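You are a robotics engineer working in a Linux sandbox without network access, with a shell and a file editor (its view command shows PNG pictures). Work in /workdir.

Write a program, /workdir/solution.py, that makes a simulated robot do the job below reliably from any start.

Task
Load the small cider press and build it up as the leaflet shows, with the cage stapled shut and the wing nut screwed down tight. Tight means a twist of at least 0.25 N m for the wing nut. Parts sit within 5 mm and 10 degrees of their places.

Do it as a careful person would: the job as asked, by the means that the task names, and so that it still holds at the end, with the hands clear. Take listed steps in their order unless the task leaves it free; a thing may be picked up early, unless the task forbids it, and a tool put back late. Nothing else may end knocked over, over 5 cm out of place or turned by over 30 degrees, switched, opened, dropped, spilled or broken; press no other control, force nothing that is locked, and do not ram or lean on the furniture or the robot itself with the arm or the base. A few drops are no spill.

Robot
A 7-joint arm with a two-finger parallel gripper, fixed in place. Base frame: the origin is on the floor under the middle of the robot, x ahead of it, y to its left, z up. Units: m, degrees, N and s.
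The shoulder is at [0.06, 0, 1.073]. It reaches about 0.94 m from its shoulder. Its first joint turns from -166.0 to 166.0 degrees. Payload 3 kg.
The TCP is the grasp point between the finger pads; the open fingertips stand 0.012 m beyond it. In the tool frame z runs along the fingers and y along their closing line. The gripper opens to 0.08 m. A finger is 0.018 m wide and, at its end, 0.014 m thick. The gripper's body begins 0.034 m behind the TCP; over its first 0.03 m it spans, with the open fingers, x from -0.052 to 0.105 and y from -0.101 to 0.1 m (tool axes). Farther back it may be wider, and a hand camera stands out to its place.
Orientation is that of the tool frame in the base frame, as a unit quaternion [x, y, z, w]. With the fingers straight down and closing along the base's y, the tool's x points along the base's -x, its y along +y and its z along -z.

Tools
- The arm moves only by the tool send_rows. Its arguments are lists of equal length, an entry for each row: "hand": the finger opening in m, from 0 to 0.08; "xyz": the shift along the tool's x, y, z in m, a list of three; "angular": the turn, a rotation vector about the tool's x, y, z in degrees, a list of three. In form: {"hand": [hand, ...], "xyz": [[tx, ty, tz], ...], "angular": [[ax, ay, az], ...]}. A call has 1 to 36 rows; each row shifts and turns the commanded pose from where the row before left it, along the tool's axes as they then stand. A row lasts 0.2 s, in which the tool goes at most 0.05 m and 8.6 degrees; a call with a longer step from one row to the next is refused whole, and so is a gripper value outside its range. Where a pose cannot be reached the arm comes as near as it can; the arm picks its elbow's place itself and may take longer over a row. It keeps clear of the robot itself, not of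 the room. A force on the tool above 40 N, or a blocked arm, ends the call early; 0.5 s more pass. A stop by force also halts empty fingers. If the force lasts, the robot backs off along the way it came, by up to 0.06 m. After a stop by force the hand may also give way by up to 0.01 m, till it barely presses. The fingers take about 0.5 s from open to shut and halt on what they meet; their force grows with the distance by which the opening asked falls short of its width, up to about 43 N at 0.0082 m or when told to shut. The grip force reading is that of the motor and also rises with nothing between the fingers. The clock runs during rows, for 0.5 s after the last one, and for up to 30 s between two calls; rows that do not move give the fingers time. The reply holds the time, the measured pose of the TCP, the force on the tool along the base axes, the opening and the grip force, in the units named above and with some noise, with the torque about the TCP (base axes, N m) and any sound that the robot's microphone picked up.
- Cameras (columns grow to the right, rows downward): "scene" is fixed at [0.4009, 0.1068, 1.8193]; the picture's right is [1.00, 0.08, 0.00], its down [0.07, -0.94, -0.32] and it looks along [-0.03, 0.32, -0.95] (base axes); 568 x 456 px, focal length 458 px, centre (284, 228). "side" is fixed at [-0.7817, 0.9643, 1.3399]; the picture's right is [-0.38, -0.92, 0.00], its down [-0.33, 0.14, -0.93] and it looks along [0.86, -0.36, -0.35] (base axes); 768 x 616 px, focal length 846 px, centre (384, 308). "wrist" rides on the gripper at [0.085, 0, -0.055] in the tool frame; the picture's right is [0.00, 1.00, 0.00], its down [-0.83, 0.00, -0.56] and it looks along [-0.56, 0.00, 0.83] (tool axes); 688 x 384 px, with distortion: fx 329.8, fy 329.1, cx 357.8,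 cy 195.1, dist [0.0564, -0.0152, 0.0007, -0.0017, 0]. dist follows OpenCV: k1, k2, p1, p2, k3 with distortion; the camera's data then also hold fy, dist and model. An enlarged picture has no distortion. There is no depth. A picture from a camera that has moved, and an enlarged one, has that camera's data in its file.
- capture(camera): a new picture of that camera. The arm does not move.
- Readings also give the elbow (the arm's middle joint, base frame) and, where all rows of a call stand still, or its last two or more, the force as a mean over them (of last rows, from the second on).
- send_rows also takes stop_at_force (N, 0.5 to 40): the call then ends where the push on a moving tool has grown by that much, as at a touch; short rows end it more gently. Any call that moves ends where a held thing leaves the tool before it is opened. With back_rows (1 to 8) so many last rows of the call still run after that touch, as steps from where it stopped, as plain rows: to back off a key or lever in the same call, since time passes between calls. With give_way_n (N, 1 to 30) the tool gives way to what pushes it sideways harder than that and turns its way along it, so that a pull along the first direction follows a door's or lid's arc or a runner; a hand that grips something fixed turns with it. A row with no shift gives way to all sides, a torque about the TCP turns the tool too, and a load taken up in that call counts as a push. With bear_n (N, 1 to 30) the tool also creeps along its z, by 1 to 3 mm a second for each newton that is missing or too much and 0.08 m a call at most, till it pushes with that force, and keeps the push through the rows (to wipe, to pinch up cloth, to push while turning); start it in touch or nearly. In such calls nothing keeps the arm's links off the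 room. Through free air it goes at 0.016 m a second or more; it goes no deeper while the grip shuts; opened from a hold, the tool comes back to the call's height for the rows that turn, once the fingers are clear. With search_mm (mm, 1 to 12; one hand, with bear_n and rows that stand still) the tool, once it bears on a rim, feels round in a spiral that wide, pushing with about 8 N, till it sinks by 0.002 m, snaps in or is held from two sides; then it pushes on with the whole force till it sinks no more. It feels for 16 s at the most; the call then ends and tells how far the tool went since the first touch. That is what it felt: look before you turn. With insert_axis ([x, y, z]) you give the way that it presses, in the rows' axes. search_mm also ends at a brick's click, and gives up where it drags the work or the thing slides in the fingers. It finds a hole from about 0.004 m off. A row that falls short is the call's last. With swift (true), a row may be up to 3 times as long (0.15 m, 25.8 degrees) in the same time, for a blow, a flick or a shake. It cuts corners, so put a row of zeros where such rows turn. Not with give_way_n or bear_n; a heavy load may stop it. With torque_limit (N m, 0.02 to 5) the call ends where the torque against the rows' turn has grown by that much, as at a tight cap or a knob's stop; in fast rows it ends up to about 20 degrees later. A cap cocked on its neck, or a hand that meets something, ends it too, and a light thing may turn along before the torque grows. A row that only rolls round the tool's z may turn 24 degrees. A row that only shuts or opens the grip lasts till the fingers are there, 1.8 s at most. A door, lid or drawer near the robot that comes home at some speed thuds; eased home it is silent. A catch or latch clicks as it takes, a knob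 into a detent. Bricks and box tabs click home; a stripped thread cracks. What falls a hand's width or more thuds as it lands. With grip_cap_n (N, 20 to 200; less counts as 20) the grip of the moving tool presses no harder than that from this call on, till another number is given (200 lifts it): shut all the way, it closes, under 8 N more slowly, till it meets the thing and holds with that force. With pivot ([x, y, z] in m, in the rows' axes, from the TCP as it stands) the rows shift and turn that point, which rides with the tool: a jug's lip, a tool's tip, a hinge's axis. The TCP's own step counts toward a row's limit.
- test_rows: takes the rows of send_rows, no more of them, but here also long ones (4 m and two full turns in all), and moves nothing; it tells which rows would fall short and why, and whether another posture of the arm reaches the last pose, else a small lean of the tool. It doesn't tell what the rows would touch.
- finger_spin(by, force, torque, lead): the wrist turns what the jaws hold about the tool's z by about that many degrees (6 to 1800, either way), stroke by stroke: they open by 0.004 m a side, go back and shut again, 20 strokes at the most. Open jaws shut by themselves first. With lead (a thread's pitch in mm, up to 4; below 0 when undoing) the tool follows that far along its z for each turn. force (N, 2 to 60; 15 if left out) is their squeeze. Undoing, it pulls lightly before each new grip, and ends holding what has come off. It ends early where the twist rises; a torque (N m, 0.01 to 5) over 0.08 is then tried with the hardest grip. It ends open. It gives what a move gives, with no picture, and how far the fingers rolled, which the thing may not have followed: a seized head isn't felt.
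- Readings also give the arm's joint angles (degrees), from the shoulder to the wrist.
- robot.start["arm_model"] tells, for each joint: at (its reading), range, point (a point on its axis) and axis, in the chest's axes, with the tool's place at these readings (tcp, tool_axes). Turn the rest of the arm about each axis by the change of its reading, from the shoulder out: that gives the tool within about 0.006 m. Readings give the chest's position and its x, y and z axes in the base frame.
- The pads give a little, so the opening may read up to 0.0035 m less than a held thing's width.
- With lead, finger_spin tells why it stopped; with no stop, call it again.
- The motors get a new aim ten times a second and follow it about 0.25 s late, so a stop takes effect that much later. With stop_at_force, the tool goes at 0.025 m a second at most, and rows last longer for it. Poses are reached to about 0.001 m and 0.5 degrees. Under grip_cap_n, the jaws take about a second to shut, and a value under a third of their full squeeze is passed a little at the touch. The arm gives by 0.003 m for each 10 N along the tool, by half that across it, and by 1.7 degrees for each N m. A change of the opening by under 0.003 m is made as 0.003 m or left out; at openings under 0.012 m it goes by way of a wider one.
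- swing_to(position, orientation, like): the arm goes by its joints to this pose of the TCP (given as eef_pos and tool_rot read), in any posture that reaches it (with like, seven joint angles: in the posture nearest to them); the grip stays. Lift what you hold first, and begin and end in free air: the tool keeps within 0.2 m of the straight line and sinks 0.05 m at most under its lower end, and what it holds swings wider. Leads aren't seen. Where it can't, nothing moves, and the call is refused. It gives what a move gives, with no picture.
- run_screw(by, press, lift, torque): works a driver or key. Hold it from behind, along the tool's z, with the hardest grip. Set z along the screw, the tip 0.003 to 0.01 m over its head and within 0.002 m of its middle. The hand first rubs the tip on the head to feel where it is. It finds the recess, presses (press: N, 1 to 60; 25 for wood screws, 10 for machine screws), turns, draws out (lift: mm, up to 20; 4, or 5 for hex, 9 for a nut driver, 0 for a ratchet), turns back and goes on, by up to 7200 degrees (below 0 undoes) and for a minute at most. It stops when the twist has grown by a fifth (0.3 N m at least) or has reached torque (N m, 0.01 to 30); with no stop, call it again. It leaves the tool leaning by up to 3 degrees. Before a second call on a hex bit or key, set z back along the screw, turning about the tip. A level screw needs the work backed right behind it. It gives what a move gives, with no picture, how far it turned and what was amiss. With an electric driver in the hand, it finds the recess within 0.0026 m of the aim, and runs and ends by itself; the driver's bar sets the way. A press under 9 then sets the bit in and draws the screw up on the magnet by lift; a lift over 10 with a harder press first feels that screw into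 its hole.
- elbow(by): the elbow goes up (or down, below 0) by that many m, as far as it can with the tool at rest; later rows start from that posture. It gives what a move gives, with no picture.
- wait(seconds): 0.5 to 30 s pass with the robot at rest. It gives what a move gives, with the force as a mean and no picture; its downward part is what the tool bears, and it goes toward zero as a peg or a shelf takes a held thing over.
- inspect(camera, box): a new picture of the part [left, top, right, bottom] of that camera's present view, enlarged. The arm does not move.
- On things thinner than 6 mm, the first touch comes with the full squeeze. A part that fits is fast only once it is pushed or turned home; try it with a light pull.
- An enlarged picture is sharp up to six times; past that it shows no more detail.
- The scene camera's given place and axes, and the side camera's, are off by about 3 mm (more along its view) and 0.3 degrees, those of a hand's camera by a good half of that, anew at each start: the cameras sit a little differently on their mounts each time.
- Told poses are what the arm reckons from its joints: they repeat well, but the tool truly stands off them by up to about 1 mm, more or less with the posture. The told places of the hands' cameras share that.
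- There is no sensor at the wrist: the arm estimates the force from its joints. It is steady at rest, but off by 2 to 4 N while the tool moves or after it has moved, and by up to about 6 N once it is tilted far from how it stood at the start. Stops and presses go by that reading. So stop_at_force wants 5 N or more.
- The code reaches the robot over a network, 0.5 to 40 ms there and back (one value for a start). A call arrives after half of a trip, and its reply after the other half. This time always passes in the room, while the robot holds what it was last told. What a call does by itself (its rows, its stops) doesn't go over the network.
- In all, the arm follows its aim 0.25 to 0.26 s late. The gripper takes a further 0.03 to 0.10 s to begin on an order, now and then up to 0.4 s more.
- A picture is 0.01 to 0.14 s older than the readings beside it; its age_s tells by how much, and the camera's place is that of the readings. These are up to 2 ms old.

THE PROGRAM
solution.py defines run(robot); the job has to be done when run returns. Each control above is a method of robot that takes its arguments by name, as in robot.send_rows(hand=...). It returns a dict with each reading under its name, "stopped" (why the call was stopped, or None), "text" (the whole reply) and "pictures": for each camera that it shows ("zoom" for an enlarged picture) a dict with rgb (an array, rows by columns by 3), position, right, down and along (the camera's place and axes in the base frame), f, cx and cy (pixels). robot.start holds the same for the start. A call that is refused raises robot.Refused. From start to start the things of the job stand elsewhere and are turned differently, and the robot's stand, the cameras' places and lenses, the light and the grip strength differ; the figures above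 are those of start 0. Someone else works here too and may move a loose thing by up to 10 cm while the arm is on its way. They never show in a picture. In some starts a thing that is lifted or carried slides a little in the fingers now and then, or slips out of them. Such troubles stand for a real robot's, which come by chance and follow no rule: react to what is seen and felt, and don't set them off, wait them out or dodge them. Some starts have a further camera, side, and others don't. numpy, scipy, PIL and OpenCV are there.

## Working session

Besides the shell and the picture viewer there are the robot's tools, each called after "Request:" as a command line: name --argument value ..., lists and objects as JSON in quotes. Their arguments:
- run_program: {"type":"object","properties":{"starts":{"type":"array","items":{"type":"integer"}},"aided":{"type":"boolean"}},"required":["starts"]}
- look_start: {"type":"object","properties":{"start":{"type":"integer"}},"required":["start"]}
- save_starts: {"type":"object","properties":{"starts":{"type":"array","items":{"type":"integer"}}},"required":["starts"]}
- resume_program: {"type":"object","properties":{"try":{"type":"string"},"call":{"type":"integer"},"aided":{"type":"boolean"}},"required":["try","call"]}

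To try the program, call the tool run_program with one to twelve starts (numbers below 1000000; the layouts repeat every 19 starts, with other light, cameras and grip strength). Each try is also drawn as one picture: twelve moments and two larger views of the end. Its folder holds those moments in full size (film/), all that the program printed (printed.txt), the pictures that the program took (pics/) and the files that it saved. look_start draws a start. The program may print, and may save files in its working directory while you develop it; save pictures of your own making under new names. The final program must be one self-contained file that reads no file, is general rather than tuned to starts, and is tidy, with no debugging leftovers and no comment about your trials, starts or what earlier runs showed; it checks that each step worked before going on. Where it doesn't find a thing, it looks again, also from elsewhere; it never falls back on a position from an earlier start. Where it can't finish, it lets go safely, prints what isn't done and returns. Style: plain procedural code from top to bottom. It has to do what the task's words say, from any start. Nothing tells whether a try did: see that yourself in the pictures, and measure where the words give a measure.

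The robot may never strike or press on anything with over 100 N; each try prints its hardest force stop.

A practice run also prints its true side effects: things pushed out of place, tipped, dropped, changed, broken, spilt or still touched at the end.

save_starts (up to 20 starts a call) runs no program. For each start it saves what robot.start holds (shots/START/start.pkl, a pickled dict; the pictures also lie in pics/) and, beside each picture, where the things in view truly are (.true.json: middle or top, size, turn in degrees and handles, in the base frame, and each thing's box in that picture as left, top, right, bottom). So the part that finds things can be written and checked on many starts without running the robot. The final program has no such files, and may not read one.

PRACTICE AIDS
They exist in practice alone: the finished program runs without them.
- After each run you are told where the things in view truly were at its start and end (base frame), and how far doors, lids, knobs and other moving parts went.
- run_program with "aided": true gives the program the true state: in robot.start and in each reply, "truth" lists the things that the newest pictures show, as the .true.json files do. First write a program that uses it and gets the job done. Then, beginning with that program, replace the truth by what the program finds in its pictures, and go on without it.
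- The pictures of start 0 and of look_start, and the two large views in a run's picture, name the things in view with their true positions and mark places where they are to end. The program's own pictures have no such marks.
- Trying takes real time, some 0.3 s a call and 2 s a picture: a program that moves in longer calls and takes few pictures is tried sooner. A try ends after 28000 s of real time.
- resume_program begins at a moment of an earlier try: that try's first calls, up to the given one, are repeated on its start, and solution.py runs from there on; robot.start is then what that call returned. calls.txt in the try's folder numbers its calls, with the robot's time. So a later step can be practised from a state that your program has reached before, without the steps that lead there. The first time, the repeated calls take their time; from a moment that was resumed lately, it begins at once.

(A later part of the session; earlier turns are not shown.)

View /workdir/a.png

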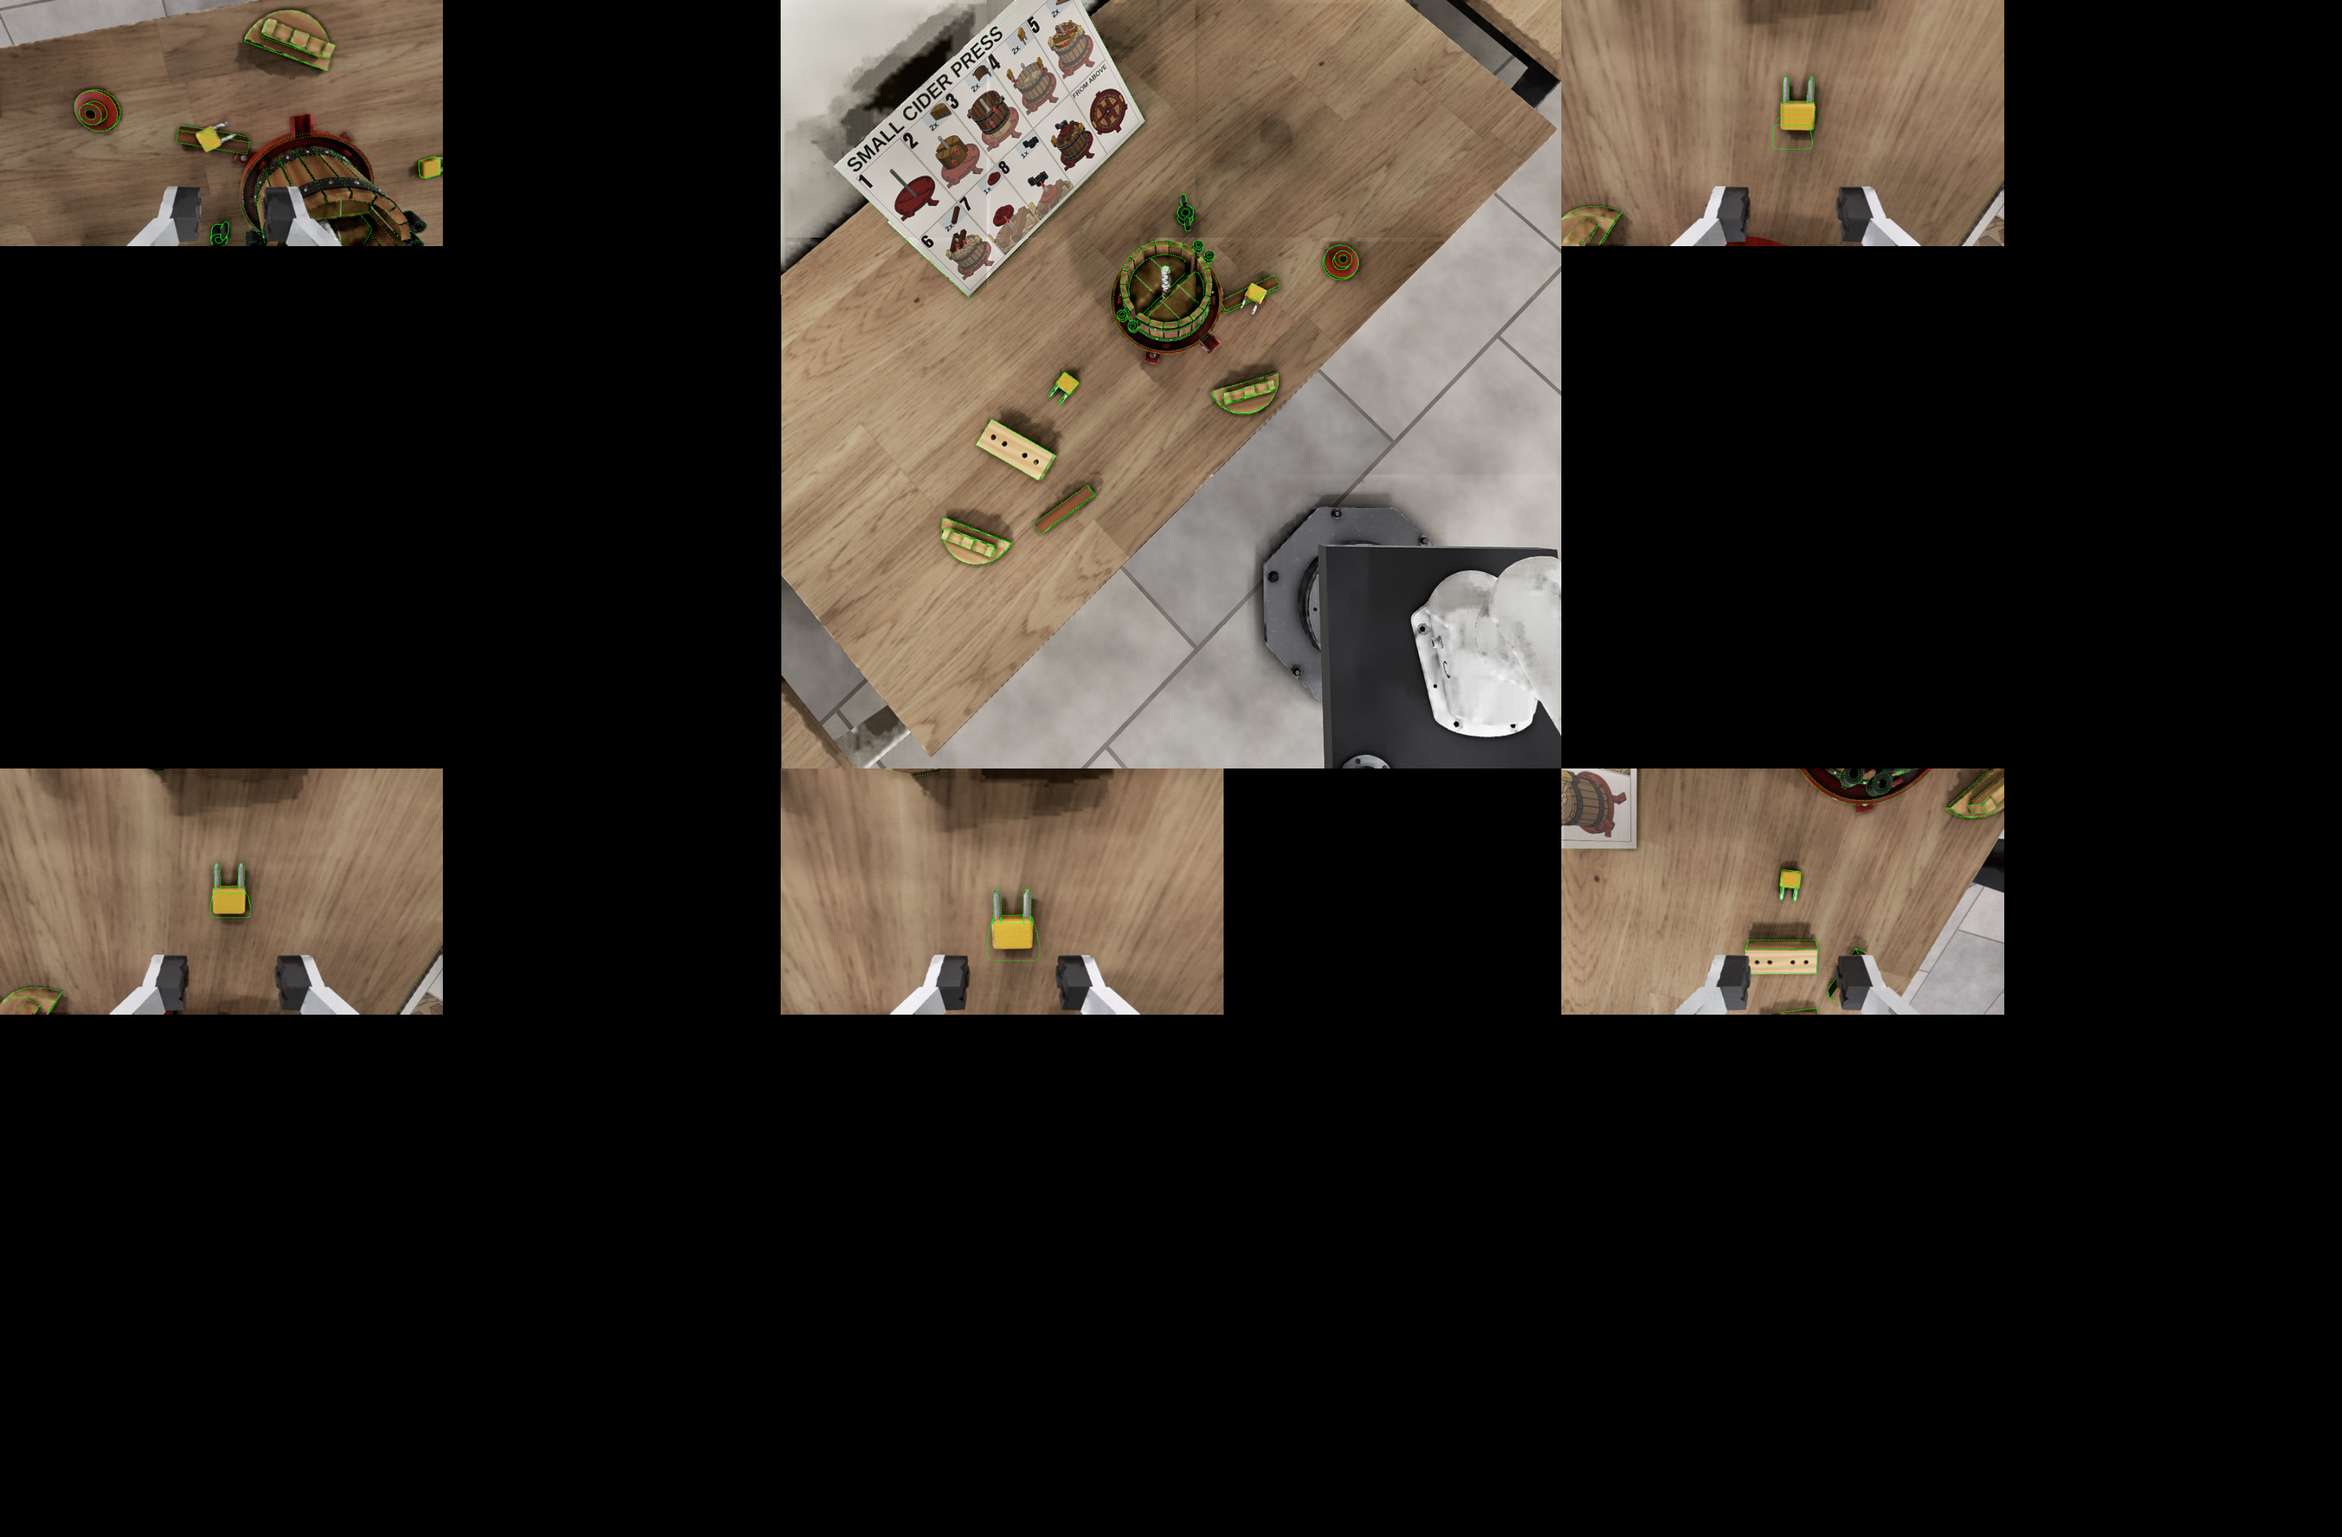

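```bash
cd /workdir && cat mk.sh && wc -l src/*.py && cat src/a_head.py && cat src/e_find.py
```

```text
#!/bin/sh
# mk.sh [extra dev files]: solution.py = src + trace + extras ; mk.sh final: src only
cd /workdir
if [ "$1" = final ]; then cat src/*.py > solution.py; else cat src/*.py dev/trace.py "$@" > solution.py; fi
python3 -m py_compile solution.py && wc -l solution.py
    19 src/a_head.py
   249 src/b_shapes.py
   373 src/c_arm.py
   209 src/d_vision.py
   203 src/e_find.py
   480 src/f_plan.py
   251 src/g_look.py
   297 src/h_handle.py
   100 src/i_run.py
  2181 total
"""Load a small cider press and build it up as its leaflet shows.

Every thing is modelled as a few convex solids. Their edges are fitted to the
pictures to find the parts, on the bench, in the hand and in the press, and the
same solids give the clearances from which grasps and ways are chosen.
Shapes are written in mm; everything else is in m, N and degrees.
"""
from itertools import product

import cv2
import numpy as np
from numpy.linalg import inv as inverse
from scipy.sparse.csgraph import dijkstra
from scipy.spatial import ConvexHull
from scipy.spatial.transform import Rotation

MM = 0.001
BENCH = 0.74



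# ---------------------------------------------------------------- finding things

# Log red/green, log green/blue and log green of each thing against the bench's wood: the mean and the spread.
COLOURS = {
    'press': ((0.75, -0.1, -0.8), (0.25, 0.12, 0.5)), 'plate': ((0.73, -0.12, -0.75), (0.22, 0.1, 0.4)),
    'leaflet': ((-0.19, -0.22, 0.5), (0.07, 0.08, 0.5)), 'nut': ((-0.2, -0.25, -1.1), (0.11, 0.13, 0.5)),
    'bundle': ((-0.02, 0.25, 0.42), (0.06, 0.07, 0.35)), 'cage': ((0.12, 0.13, -0.2), (0.08, 0.13, 0.5)),
    'block': ((0.21, 0.07, -0.46), (0.08, 0.11, 0.45)), 'board': ((0.065, 0.14, 0.1), (0.06, 0.06, 0.45)),
    'holder': ((0.02, 0.12, 0.37), (0.055, 0.06, 0.3)), 'staple': ((0.05, 0.63, 0.15), (0.11, 0.2, 0.6)),
    'bench': ((0, 0.02, 0), (0.08, 0.08, 0.6)), 'iron': ((-0.2, -0.25, -1.15), (0.15, 0.18, 0.6)),
}
# How a part that has fallen over may lie: the direction of its frame that then points down.
DOWNS = dict(bundle=[(0, -1, 0), (0, 1, 0)], cage=[(0, 1, 0), (0, -1, 0)], staple=[(1, 0, 0), (0, 1, 0)],
             board=[(0, 0, 1), (0, 0.73, 0.68), (0, -0.92, 0.4)], block=[(1, 0, 0), (0, 1, 0)], plate=[(0, 0, 1), (1, 0, 0)],
             nut=[(0.3, 1, 0), (0, 1, 0), (-0.3, 1, 0), (0, 0.67, 0.74), (0, 0, 1)])
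ASLANT = [UPRIGHT] + [(x, y, -1) for x, y in circle(0.25, corners=6)]  # how one may stand that has landed on other things
FARTHEST = 1.02  # nothing farther from the robot's middle could be reached
SYMMETRY = dict(plate=10, nut=180, block=180, holder=180, staple=180)


def likeness(view, kind):
    """From 0 to 1, how much each pixel has the colour of a kind of thing."""
    if 'tones' not in view:
        tones = view['log'] @ np.float32([[1, 0, 0], [-1, 1, 1], [0, -1, 0]])
        some = tones[::4, ::4].reshape(-1, 3)
        wood = some[(some[:, 0] > 0) & (some[:, 0] < 0.4) & (some[:, 1] > 0.12) & (some[:, 1] < 0.45)]
        view['tones'] = tones - np.median(wood if len(wood) > 50 else some, axis=0)
    mean, spread = np.float32(COLOURS[kind])
    return np.exp(-0.5 * (((view['tones'] - mean) / spread) ** 2).sum(2))


def bench_mask(view):
    """The hull of the largest wooden face in a picture."""
    wood = cv2.morphologyEx((likeness(view, 'bench') > 0.3).astype(np.uint8), cv2.MORPH_OPEN, np.ones((7, 7)))
    outlines = cv2.findContours(wood, cv2.RETR_EXTERNAL, cv2.CHAIN_APPROX_SIMPLE)[0]
    if view['camera'] == 'wrist' or not outlines:
        return np.ones_like(wood)
    return cv2.dilate(cv2.fillConvexPoly(wood * 0, cv2.convexHull(max(outlines, key=cv2.contourArea)), 1), np.ones((15, 15)))


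def silhouette(view, bodies):
    """The pixels that some bodies cover, as far as they lie ahead of the camera."""
    mask = np.zeros(view['rgb'].shape[:2], np.uint8)
    for points in (apply(pose, solid) for shape, pose in bodies for solid in shape['solids']):
        depths = (points - view['pose'][:3, 3]) @ view['pose'][:3, 2] - 0.02
        ahead, behind = np.flatnonzero(depths > 0)[:, None], depths <= 0
        cuts = points[ahead] + (points[behind] - points[ahead]) * (depths[ahead] / (depths[ahead] - depths[behind]))[..., None]
        if len(ahead):
            pixels = project(view, np.vstack([points[~behind], *cuts]))
            cv2.fillConvexPoly(mask, cv2.convexHull(np.clip(pixels, -30000, 30000).astype(np.int32)), 1)
    return mask > 0


def sample(image, pixels):
    return cv2.remap(image, (pixels - 0.5).astype(np.float32), None, cv2.INTER_LINEAR)


def edge_field(view):
    """The direction of the edges as a doubled angle, near 1 in length where they are strong."""
    if 'field' not in view:
        slope = (cv2.Sobel(view['log'], -1, 1, 0) + 1j * cv2.Sobel(view['log'], -1, 0, 1)) / 8
        field = (slope ** 2).sum(2) / ((np.abs(slope) ** 2).sum(2) + 0.045 ** 2)
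        blur = 1.3 * max(1, pixels_per_mm(view, on_level(view, view['centre'], BENCH + 0.03)[0]))
        view['field'] = cv2.GaussianBlur(np.dstack([field.real, field.imag]).astype(np.float32), (0, 0), blur)
    return view['field']


def grid(reach, step):
    line = np.arange(-reach, reach + step / 2, step)
    return np.stack([*np.meshgrid(line, line), np.zeros((len(line), len(line)))], axis=2)


def shifts_within(reach, step):
    return grid(reach, step).reshape(-1, 3)


def colour_spots(view, kind, centre, reach, others, count, height):
    """The places at a height above the bench, about a centre, that have most of a thing's colour."""
    shape, step = SHAPES[kind], 4 * MM
    points = grid(reach, step) + [*centre[:2], BENCH + height]
    free, pixels = bench_mask(view) * ~silhouette(view, [*others, *view['hand']]), project(view, points)
    colour, edges = (cv2.GaussianBlur(sample(image * free, pixels), (0, 0), 0.25 * shape['radius'] / step)
                     for image in (likeness(view, kind), np.linalg.norm(edge_field(view), axis=2) ** 2))
    amount = colour * np.sqrt(edges) * (np.linalg.norm(points[..., :2], axis=2) < FARTHEST)
    spots = []
    while len(spots) < count and amount.max() > 0.01:
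        spots.append(points.reshape(-1, 3)[amount.argmax()])
        amount[np.linalg.norm(points - spots[-1], axis=2) < 0.7 * shape['radius']] = 0
    return spots


def match_edges(view, shape, poses, shifts, others=(), count=1):
    """Of all the poses with all the shifts, the few that lay most of a shape's edges on the picture's."""
    found, covered = [], silhouette(view, [*others, *view['hand']]).astype(np.float32)
    for pose in poses:
        points, _, normals, outline = seen_edges(view, shape, pose, most=220)
        if len(points) > 10:
            pixels = project(view, shifts[:, None] + points)
            doubled = np.c_[normals[:, 0] ** 2 - normals[:, 1] ** 2, 2 * normals.prod(1)] * (0.5 + outline[:, None])
            field = sample(edge_field(view), pixels) * (1 - sample(covered, pixels))[..., None]
            marks = np.einsum('spk,pk->s', field, doubled) / (0.5 + outline).sum()
            found.append((marks.max(), shift(*shifts[marks.argmax()]) @ pose))
    return [pose for _, pose in sorted(found, key=lambda f: -f[0])[:count]]


def evidence(view, kind, pose, others=()):
    """From 0 to 1, how well a picture bears out a thing at a pose, by its outlines and its colour."""
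    shape = SHAPES[kind]
    pixels, eye = np.argwhere(silhouette(view, [(shape, pose)]).T) + 0.5, view['pose'][:3, 3]
    pixels = pixels[::1 + len(pixels) // 400]
    distance = np.linalg.norm(apply(pose, shape['middle']) - eye) - 0.4 * shape['radius']
    points = eye + distance * unit(on_level(view, pixels, BENCH) - eye)
    seen = ~np.any([hidden(points, eye, *other) for other in [*others, *view['hand']]] + [np.zeros(len(points))], axis=0)
    if seen.sum() < max(30, 0.3 * len(seen)):
        return 0.0
    colour = sample(likeness(view, kind), pixels[None, seen]).mean() / (0.3 if kind == 'holder' else 0.4)
    mark = edge_support(view, shape, pose, others) * min(1, colour)
    if kind == 'cage':
        eyes = apply(pose, np.vstack([level(circle(5.4, x, EYE_Y, 12), EYE_TOP) for x in (-EYE_X, EYE_X)]) * MM)
        mark *= 0.6 + sample(likeness(view, 'iron'), project(view, eyes)[None]).mean()
    return mark


def has_room(shape, pose, others):
    """Whether a thing could be at a pose: it doesn't cut into the others, nor is it one of them over again."""
    middles = [(other, apply(inverse(other_pose) @ pose, shape['middle'])) for other, other_pose in others]
    return clearance([(shape, pose)], others, 0) > -0.006 and all(
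        np.linalg.norm(middle - other['middle']) > 0.012 and gap_to_points(other, middle[None], 0.001) > 0 for other, middle in middles)


def search(view, kind, centre, reach, others, downs, height=0):
    """Where a thing of a kind most likely lies about a centre, in one of some attitudes: (evidence, pose).

    It is sought on the bench, or perched on other things at about a height above it.
    """
    shape, freedom = SHAPES[kind], PERCHED if height else None
    shifts = shifts_within(0.45 * shape['radius'] + 0.006, 2.5 * MM)
    best = 0.0, None
    for spot in colour_spots(view, kind, centre, reach, others, 2 if height else 5, height + 0.7 * shape['high'][2]):
        for down in downs:
            upright = down[2] < -0.9
            turns = np.arange(0, SYMMETRY.get(kind, 360) if upright or kind == 'block' else 360, np.clip(0.4 / shape['radius'], 6, 10))
            poses = [shift(*spot[:2], BENCH + height) @ turn(z=angle) @ resting(kind, down) for angle in turns]
            poses = [fit(view, shape, pose, others, freedom) for pose in match_edges(view, shape, poses, shifts, others, 3)]
            if kind == 'cage' and upright and poses:
                poses += [fit(view, shape, poses[0] @ turn(z=angle), others, freedom) for angle in SLAT_ANGLES[[2, 3, 5, 6]]]
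            found = [(evidence(view, kind, pose, others) * (1 if upright else 0.95), pose) for pose in poses if has_room(shape, raised(pose, 0.003 * (height > 0)), others)]
            best = max([best, *found], key=lambda f: f[0])
        if best[0] > 0.6:
            break
    return best


def find_parts(view, kinds, centre, reach, others, least, fallen_too):
    """Find things of these kinds. The surest are taken first, so that they don't distract from the rest."""
    found, missing = [], list(kinds)
    for needed in np.arange(0.5, least - 0.01, -0.1):
        for kind in list(missing):
            downs = [UPRIGHT] + DOWNS.get(kind, []) * fallen_too
            mark, pose = search(view, kind, centre, reach, others + [body(thing) for thing in found], downs)
            if mark > needed:
                found.append(dict(kind=kind, pose=pose, fell=fallen_too))
                missing.remove(kind)
    return found


def find_press(view, chain, centre, reach):
    """The press by its red tray, with its spout on the robot's side; None if the picture doesn't show it."""
    shape = SHAPES['press']
    for spot in colour_spots(view, 'press', centre, reach, [], 1, FLOOR * MM):
        poses = [shift(*spot[:2], BENCH) @ turn(z=angle) for angle in bearing(chain, spot)[0] - 90 + np.arange(-88, 89, 4)]
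        pose = match_edges(view, shape, poses, shifts_within(0.02, 2.5 * MM))[0]
        pose = fit(view, shape, pose)
        if evidence(view, 'press', pose) > 0.2:
            return pose
    return None


def find_edge(view, press):
    """How far before the press the bench ends."""
    distances = np.arange(0.12, 0.45, 0.002)
    points = np.array([[[x, -y, 0] for x in np.linspace(-0.4, 0.4, 80)] for y in distances])
    wood = np.median(sample(likeness(view, 'bench'), project(view, apply(press, points))), axis=1)
    return distances[np.cumsum(wood - wood[:20].mean() / 2).argmax()]


def find_leaflet(view, press):
    """The leaflet that stands behind the press: (evidence, pose)."""
    shape, paper = SHAPES['leaflet'], cv2.GaussianBlur(likeness(view, 'leaflet'), (0, 0), 2)
    along, up = np.linspace(-0.2, 0.2, 30), np.linspace(0.05, 0.6, 8)
    inside = np.vstack([level(np.c_[along, 0 * along + 0.006], 0.012), *[np.outer(up, [0, 0.135, 0.27]) + [x, 0, 0] for x in (-0.203, 0.203)]])
    outside = np.vstack([level(np.c_[along, 0 * along - 0.008], 0), *[np.outer(up, [0, 0.135, 0.27]) + [x, 0, 0] for x in (-0.219, 0.219)]])
    shifts = grid(0.3, 5 * MM)[40:100].reshape(-1, 3) @ press[:3, :3].T
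    found = []
    for angle in range(-30, 31, 2):
        pose = press @ shift(y=0.2) @ turn(z=angle)
        marks = sum(sign * sample(paper, project(view, shifts[:, None] + apply(pose, points))).mean(1)
                    for sign, points in ((1, inside), (-1, outside)))
        found.append((marks.max(), shift(*shifts[marks.argmax()]) @ pose))
    mark, pose = max(found, key=lambda f: f[0])
    return mark, fit(view, shape, pose, spreads=(4, 3, 2))
```

```bash
cd /workdir && cat src/g_look.py && cat src/i_run.py
```

```text
# ---------------------------------------------------------------- looking

LOOSE = ('plate', 'bundle', 'bundle', 'holder', 'board', 'board', 'cage', 'cage', 'block', 'block', 'nut', 'staple', 'staple')


def require(done, what):
    if not done:
        raise RuntimeError(what)


def scene_aim(w):
    lens = w['lens']['scene']
    return lens['position'] + lens['along'] * (BENCH - lens['position'][2]) / lens['along'][2]


def park(w):
    """Take the arm out of the scene camera's view of the bench."""
    middle = bearing(w['chain'], scene_aim(w))[0]
    azimuth = middle - 100 * (1 if middle > 0 else -1)
    return travel(w, tool_pose(apply(shift(*w['chain']['points'][0]) @ turn(z=azimuth), [0.42, 0, 0.08]), azimuth + 180))


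def look_at(w, point, distance, choices):
    """Aim the wrist camera at a point, by the first of some (yaw from the robot's line, lean) that it can reach."""
    for yaw, lean in choices:
        tool = tool_pose([0, 0, 0], bearing(w['chain'], point)[0] + yaw, lean)
        tool[:3, 3] = point - apply(tool @ w['mount'], [0, 0, distance])
        if posture(w['chain'], tool) is not None and clearance(gripper(tool, 0.08), obstacles_of(w)) > 0.017 and travel(w, tool):
            return True
    return False


def staples_in(holder):
    return [holder @ shift(0, y * MM, 26 * MM) for y in (-28, 28)]


def measure_press(w):
    """Look at the press from three sides, to place it exactly and to learn how the wrist camera sits."""
    shape, press, views = SHAPES['press'], w['press']['pose'], []
    for yaw in (90, 180, 270):
        if look_at(w, apply(press, [0, 0, 0.08]), 0.33, [(yaw, 15), (yaw, 0), (yaw + 0.3 * (180 - yaw), 0)]):
            views.append(wrist_view(w, apply(press, shape['corners'])))
    require(len(views) > 1, 'the press cannot be looked at')
    press = match_edges(views[1], shape, [press], shifts_within(0.018, MM))[0]
    w['mount_error']['wrist'], press = calibrate(views, press)
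    require(min(edge_support(view, shape, press) for view in views) > 0.5, 'the press is not where it was seen')
    correction = shift(*(press - w['press']['pose'])[:3, 3])
    told = camera_pose(w['lens']['scene'])
    w['mount_error']['scene'] = inverse(told) @ correction @ told
    for thing in w['things']:
        thing['pose'] = correction @ thing['pose']
    w['press']['pose'] = press


def bench_view(w):
    park(w)
    return scene_view(w, scene_aim(w) + level(circle(0.62), 0))


def survey(w):
    """Find the press, the leaflet and the parts."""
    for yaw in (180, 90, 270):
        view = bench_view(w)
        press = find_press(view, w['chain'], scene_aim(w), 0.5)
        if press is None and look_at(w, scene_aim(w), 0.55, product([yaw], (15, 0, 30))):
            press = find_press(wrist_view(w), w['chain'], scene_aim(w), 0.5)
        if press is not None:
            break
    require(press is not None, 'the press is not to be seen')
    w.update(press=dict(kind='press', pose=press), edge=find_edge(view, press))
    w['things'] = [w['press'], dict(kind='leaflet', pose=find_leaflet(view, press)[1])]
    find_missing(w, view, press[:3, 3], 0.62, 0.3, False)
    w['bench'] = cv2.convexHull(np.float32(np.vstack([apply(pose, shape['corners']) for shape, pose in obstacles_of(w)])[:, :2]))
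    measure_press(w)


def others_in_view(w, thing):
    """All that may hide a thing, with what the hand holds."""
    return obstacles_of(w, [thing]) + (carried(w, w['tool'])[3:] if thing is not w['held'] else [])


def perched(thing):
    """Whether a part has fallen and come to rest on other things."""
    return bool(thing.get('fell') and not thing.get('placed') and lowest([body(thing)]) > 0.002)


def search_perched(w, view, kind, centre, others):
    """Where a part most likely rests on other things about a centre, at the press or away from it: (evidence, pose)."""
    at_press = np.linalg.norm((centre - w['press']['pose'][:3, 3])[:2]) < 0.09
    heights = [PLACES[kind][1] + above for above in (4, 26, -22) if PLACES[kind][1] + above > FLOOR] if at_press else [12]
    return max((search(view, kind, centre, 0.11, others, ASLANT + DOWNS[kind], height * MM) for height in heights), key=lambda f: f[0])


def refit(w, view, thing, reach=0.008):
    """Place a thing anew if the picture shows it near its last place. Returns how well it does, or 0."""
    shape, others = SHAPES[thing['kind']], others_in_view(w, thing)
    centre = shift(*middle_of(thing))
    turned = [centre @ turn(z=angle) @ inverse(centre) @ thing['pose'] for angle in (-6, -3, 0, 3, 6)]
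    poses = [thing['pose'], *match_edges(view, shape, turned, shifts_within(reach, max(MM, reach / 14)), others, 2)]
    poses = [fit(view, shape, pose, others, PERCHED if perched(thing) else None) for pose in poses]
    marks = [(edge_support(view, shape, pose, others), pose) for pose in poses]
    mark, pose = max(marks, key=lambda f: f[0] - 0.15 * (apart(f[1], thing['pose'])[0] > 0.015))
    if mark < 0.45:
        return 0
    thing['pose'] = pose
    return mark


def shows(w, view, thing, least):
    """Whether a picture shows a thing, in shape and colour, close to where it is thought to be. It is placed anew if so."""
    return bool(refit(w, view, thing)) and evidence(view, thing['kind'], thing['pose'], others_in_view(w, thing)) > least


def find_near(w, view, thing):
    """Place a loose thing by a wrist picture, also if it has been moved. One that isn't in it is marked as lost.

    One that fell may lie otherwise than it seemed to from afar. How a block lies is left for the fingers to tell.
    """
    kind, last, others = thing['kind'], thing['pose'], others_in_view(w, thing)
    centre, mark = middle_of(thing), refit(w, view, thing, 0.008 if in_press(w, thing) else 0.025)
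    if mark < 0.7 and (perched(thing) or on_bench(w, thing)):
        downs = [UPRIGHT, *DOWNS[kind]] if thing.get('fell') and kind != 'block' else [down_of(thing)]
        found, pose = search_perched(w, view, kind, centre, others) if perched(thing) else search(view, kind, centre, 0.14, others, downs)
        if found > max(0.5, evidence(view, kind, thing['pose'], others) + 0.1):
            thing['pose'], mark = pose, found
    if kind == 'plate':
        thing['pose'] = thing['pose'] @ turn(z=-yaw_of(inverse(last) @ thing['pose']) * (abs(last[2, 2]) > 0.9))
    thing['lost'] = not mark or (mark < 0.8 and evidence(view, kind, thing['pose'], others) < 0.2)
    if thing['lost'] and kind == 'staple' and not (fallen(thing) or in_press(w, thing)):
        for other in loose(w, ['holder', 'staple']):
            other['lost'] = True
    return not thing['lost']


def missing_kinds(w):
    kinds = list(LOOSE)
    for thing in w['things']:
        if thing['kind'] in kinds:
            kinds.remove(thing['kind'])
    return kinds


def find_missing(w, view, centre, reach, least=0.5, fallen_too=True):
    """Add the missing things that a picture shows: on the bench about a centre, in the staples' holder, or in the press."""
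    w['things'] += find_parts(view, [kind for kind in missing_kinds(w) if kind != 'staple'], centre, reach, obstacles_of(w), least, fallen_too)
    seats = [('staple', pose) for holder in loose(w, ['holder']) for pose in staples_in(holder['pose'])]
    if view['camera'] == 'wrist':
        seats += [(kind, place) for kind in [k for k in ORDER if free_places(w, k)][:1] for place in free_places(w, kind)]
    for kind, seat in seats:
        thing = dict(kind=kind, pose=seat)
        taken = any(np.linalg.norm(middle_of(other) - middle_of(thing)) < 0.012 for other in loose(w, [kind]))
        if kind in missing_kinds(w) and not taken and shows(w, view, thing, 0.35):
            w['things'].append(dict(thing, fell=in_press(w, thing), placed=kind != 'nut' and in_press(w, thing) and sits_at(thing, seat)))
    if fallen_too and 'holder' not in missing_kinds(w):
        w['things'] += find_parts(view, [kind for kind in missing_kinds(w) if kind == 'staple'], centre, reach, obstacles_of(w), least, True)


def forget(w, things):
    w['things'] = [thing for thing in w['things'] if not any(thing is other for other in things)]


def look_over(w, point, yaw, least=0.5):
    """Look for the missing things about a point with the wrist camera. One that fell may have pushed its neighbours."""
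    if missing_kinds(w) and look_at(w, point, 0.3, product((yaw, yaw + 40, yaw - 40), (15, 0, -15))):
        view = wrist_view(w)
        near = [thing for thing in loose(w) if on_bench(w, thing) and np.linalg.norm(middle_of(thing) - point) < 0.1]
        forget(w, [thing for thing in near if not refit(w, view, thing, 0.025)])
        find_missing(w, view, point, 0.2, least)


def look_on_top(w, kind, point):
    """Look from three sides for a part that may have landed on other things about a point, and take the best that is seen."""
    best = 0.55, None
    for yaw in (180, 90, 270):
        if best[0] < 0.8 and look_at(w, point, 0.3, product((yaw, yaw + 40, yaw - 40), (15, 0, -15))):
            best = max(best, search_perched(w, wrist_view(w), kind, point, obstacles_of(w)), key=lambda f: f[0])
    if best[1] is not None:
        w['things'].append(dict(kind=kind, pose=best[1], fell=True))


def look_everywhere(w, yaw, least):
    """Look for the missing things with the scene camera, then all over the bench with the wrist camera."""
    if missing_kinds(w):
        find_missing(w, bench_view(w), w['press']['pose'][:3, 3], 0.62, least)
    for x, y in product((0, 0.3, -0.3), (0, -0.2, 0.2)):
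        look_over(w, apply(w['press']['pose'], [x, y, 0]), yaw, max(least, 0.4))


def look_round(w):
    """Look for what is lost or missing: where it was, all over the bench, on top of other things, and once more for a fainter likeness."""
    lost = [thing for thing in w['things'] if thing.get('lost')]
    rise(w, max(0.01, BENCH + 0.16 - w['aim'][2, 3]))
    forget(w, lost)
    for yaw, thing in product((180, 270, 90), lost[:2]):
        look_over(w, middle_of(thing), yaw)
    look_everywhere(w, 180, 0.5)
    for kind, last in [(thing['kind'], middle_of(thing)) for thing in lost if thing['kind'] in ORDER]:
        for point in (apply(w['press']['pose'], [0, 0, PLACES[kind][1] * MM]), last):
            if kind in missing_kinds(w):
                look_on_top(w, kind, point)
    look_everywhere(w, 90, 0.3)
    require(not missing_kinds(w), f"not found: {', '.join(missing_kinds(w))}")


def see_hold(w, view):
    """Find how the held part sits in the fingers. Returns whether the picture shows it there.

    Its distance from the camera is the least sure, so that is left as it was unless it has clearly changed, as when the part sinks.
    """
    held, tool = w['held'], view['tool']
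    shape, last = SHAPES[held['kind']], tool @ held['in_hand']
    poses = [last]
    for _ in range(2):
        poses = [fit_motion(view, [(shape, pose)], tool, (5, 0.7, 5, 1.5, 8, 2)) @ pose for pose in poses]
        mark, best = max(((edge_support(view, shape, pose), pose) for pose in poses), key=lambda f: f[0] - apart(f[1], last)[1] / 150)
        if mark > 0.7:
            break
        slides = shifts_within(0.012, 1.5 * MM)[:, [0, 2, 1]] @ tool[:3, :3].T
        poses = [best, *match_edges(view, shape, [tool @ turn(y=angle) @ held['in_hand'] for angle in range(-24, 25, 4)], slides, count=4),
                 *match_edges(view, shape, [last], slides)]
    steady = fit_motion(view, [(shape, last)], tool @ turn(y=-50), (5, 0.7, 0.03, 1.5, 8, 2)) @ last
    sunk = apply(steady, shape['middle'])[2] - apply(best, shape['middle'])[2] > 0.002
    if apart(steady @ inverse(held['in_hand']), tool)[0] < 0.0018 and edge_support(view, shape, steady) > mark - (0.04 if sunk else 0.15):
        best = steady
    if mark > 0.4:
        held['in_hand'] = inverse(tool) @ best
    return mark > 0.4


def see_press(w, view, kind=None):
    """Move the press, with all that is in it, to where this picture shows it: the arm's own error differs with its posture.

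    Then the parts of a kind in it, if one is given, are placed one by one.
    """
    group = [thing for thing in w['things'] if thing is w['press'] or thing.get('placed')]
    motion = fit_motion(view, [body(thing) for thing in group], w['press']['pose'], (0.5, 0.5, 0.01, 0.01, 0.01, 0.01),
                        carried(w, w['tool'])[3:], (1.5, 1, 0.7, 0.5))
    for thing in group:
        thing['pose'] = motion @ thing['pose']
    for thing in group:
        if thing['kind'] == kind:
            thing['pose'] = fit(view, *body(thing), others_in_view(w, thing), (0.5, 0.5, 0.01, 0.01, 0.01, 0.5), (1.5, 1, 0.7, 0.5))


def sits_at(thing, place):
    middle = apply(place, SHAPES[thing['kind']]['middle'])
    turned = abs(wrap(yaw_of(thing['pose']) - yaw_of(place))) * (thing['kind'] != 'plate')
    most, angle = dict(bundle=(0.0055, 6), cage=(0.003, 2), staple=(0.0036, 8)).get(thing['kind'], (0.0036, 6))  # a bundle has yet to be pushed home
    return np.linalg.norm(middle_of(thing) - middle) < most and turned < angle


# ---------------------------------------------------------------- the job

def shift_part(w, pick, spot=None):
    """Pick a part up and put it into the press, or at a spot on the bench if one is given or the press won't take it."""
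    thing, origin = pick['thing'], pick['thing']['pose']
    if not pick_up(w, pick) or (spot is None and put_in_press(w)):
        return
    thing['moves'] = thing.get('moves', 0) + 1
    if spot is not None and put_on_bench(w, spot):
        return
    spot = spot_on_bench(w, thing, present_grasp(w)) if on_bench(w, thing) or thing['kind'] != 'staple' else None
    require(put_on_bench(w, origin if spot is None else spot), f"a {thing['kind']} cannot be set down")


def move_aside(w, thing, most=np.inf):
    """Move a part to where it is better taken from, if there is a pick that costs no more than most. Returns whether there is."""
    for _ in range(4):
        pick = best_pick(w, thing, 1.5)
        if not pick or pick['cost'] > most:
            break
        spot = spot_on_bench(w, thing, pick['grasp'])
        if spot is not None:
            shift_part(w, pick, spot)
            return True
        pick['grasp']['cost'] += 2
    return False


def next_step(w, kind):
    """Do one thing towards putting a part of this kind into the press."""
    for thing in loose(w, ORDER[3:]) if kind in ORDER[:2] else []:
        near = np.linalg.norm((middle_of(thing) - w['press']['pose'][:3, 3])[:2]) < 0.33
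        if near and not best_pick(built_up_to(w, thing['kind']), thing, 8) and move_aside(w, thing):
            return
    things, places = loose(w, [kind]), free_places(w, kind)
    if kind == 'nut' and np.linalg.norm(middle_of(things[0]) - apply(places[0], SHAPES['nut']['middle'])) < 0.012:
        screw_down(w, things[0])
        return
    pick = plan_direct(w, things, places, TIPS if kind == 'staple' else TIPS[:1])
    if pick and kind != 'staple' and pick['cost'] > 3 and not pick['thing'].get('moves'):
        needless = pick['cost'] - min([cost for cost, _ in best_placings(w, pick['thing'], places)], default=np.inf)
        if needless > 2.5 and move_aside(w, pick['thing'], needless - 2):
            return
    if pick:
        shift_part(w, pick)
    else:
        things.sort(key=lambda thing: thing.get('moves', 0))
        things_out = [thing for thing in things if kind != 'staple' or fallen(thing)]
        if not any(move_aside(w, thing) for thing in things_out) and not any(slide_out(w, thing) for thing in things_out):
            w['doubts'] += 1
            require(w['doubts'] < 4, f'no {kind} can be reached')
            for thing in things:
                thing['lost'] = True


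def build(w):
    for kind in ORDER:
        for _ in range(20):
            if missing_kinds(w) or any(thing.get('lost') for thing in w['things']):
                look_round(w)
            if not free_places(w, kind):
                break
            next_step(w, kind)
        require(not free_places(w, kind), f'a {kind} is not in its place')


def new_world(robot):
    start = robot.start
    w = dict(robot=robot, chain=arm_chain(start), lens=start['pictures'], things=[], grasps={}, held=None, opening=0.08, doubts=0, dropped=False,
             mount_error=dict(scene=np.eye(4), wrist=np.eye(4)))
    read_arm(w, start)
    w.update(aim=w['tool'], mount=inverse(w['tool']) @ camera_pose(start['pictures']['wrist']))
    return w


def stand_clear(w):
    """Set down what the hand may still hold, and take the hand up."""
    if holding(w):
        spot = spot_on_bench(w, w['held'], present_grasp(w))
        if spot is None or not put_on_bench(w, spot):
            move(w, [raised(w['aim'], BENCH - w['aim'][2, 3])], 0.005, stop_at_force=8)
            if holding(w):
                let_go(w)
    elif w['opening'] == 0:
        set_fingers(w, release_opening(w['width']))
    rise(w, max(0.01, BENCH + 0.3 - w['aim'][2, 3]))


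def run(robot):
    w = new_world(robot)
    try:
        survey(w)
        build(w)
        print('The press is built up and the wing nut is tight.')
    except Exception as trouble:  # whatever ends the job, the hand is left empty and clear
        left = [kind for kind in ORDER if sum(thing['kind'] == kind and bool(thing.get('placed')) for thing in w['things']) < COUNTS[kind]]
        print(f"Not done: {trouble}. Still to be fitted: {', '.join(left)}.")
    stand_clear(w)
```

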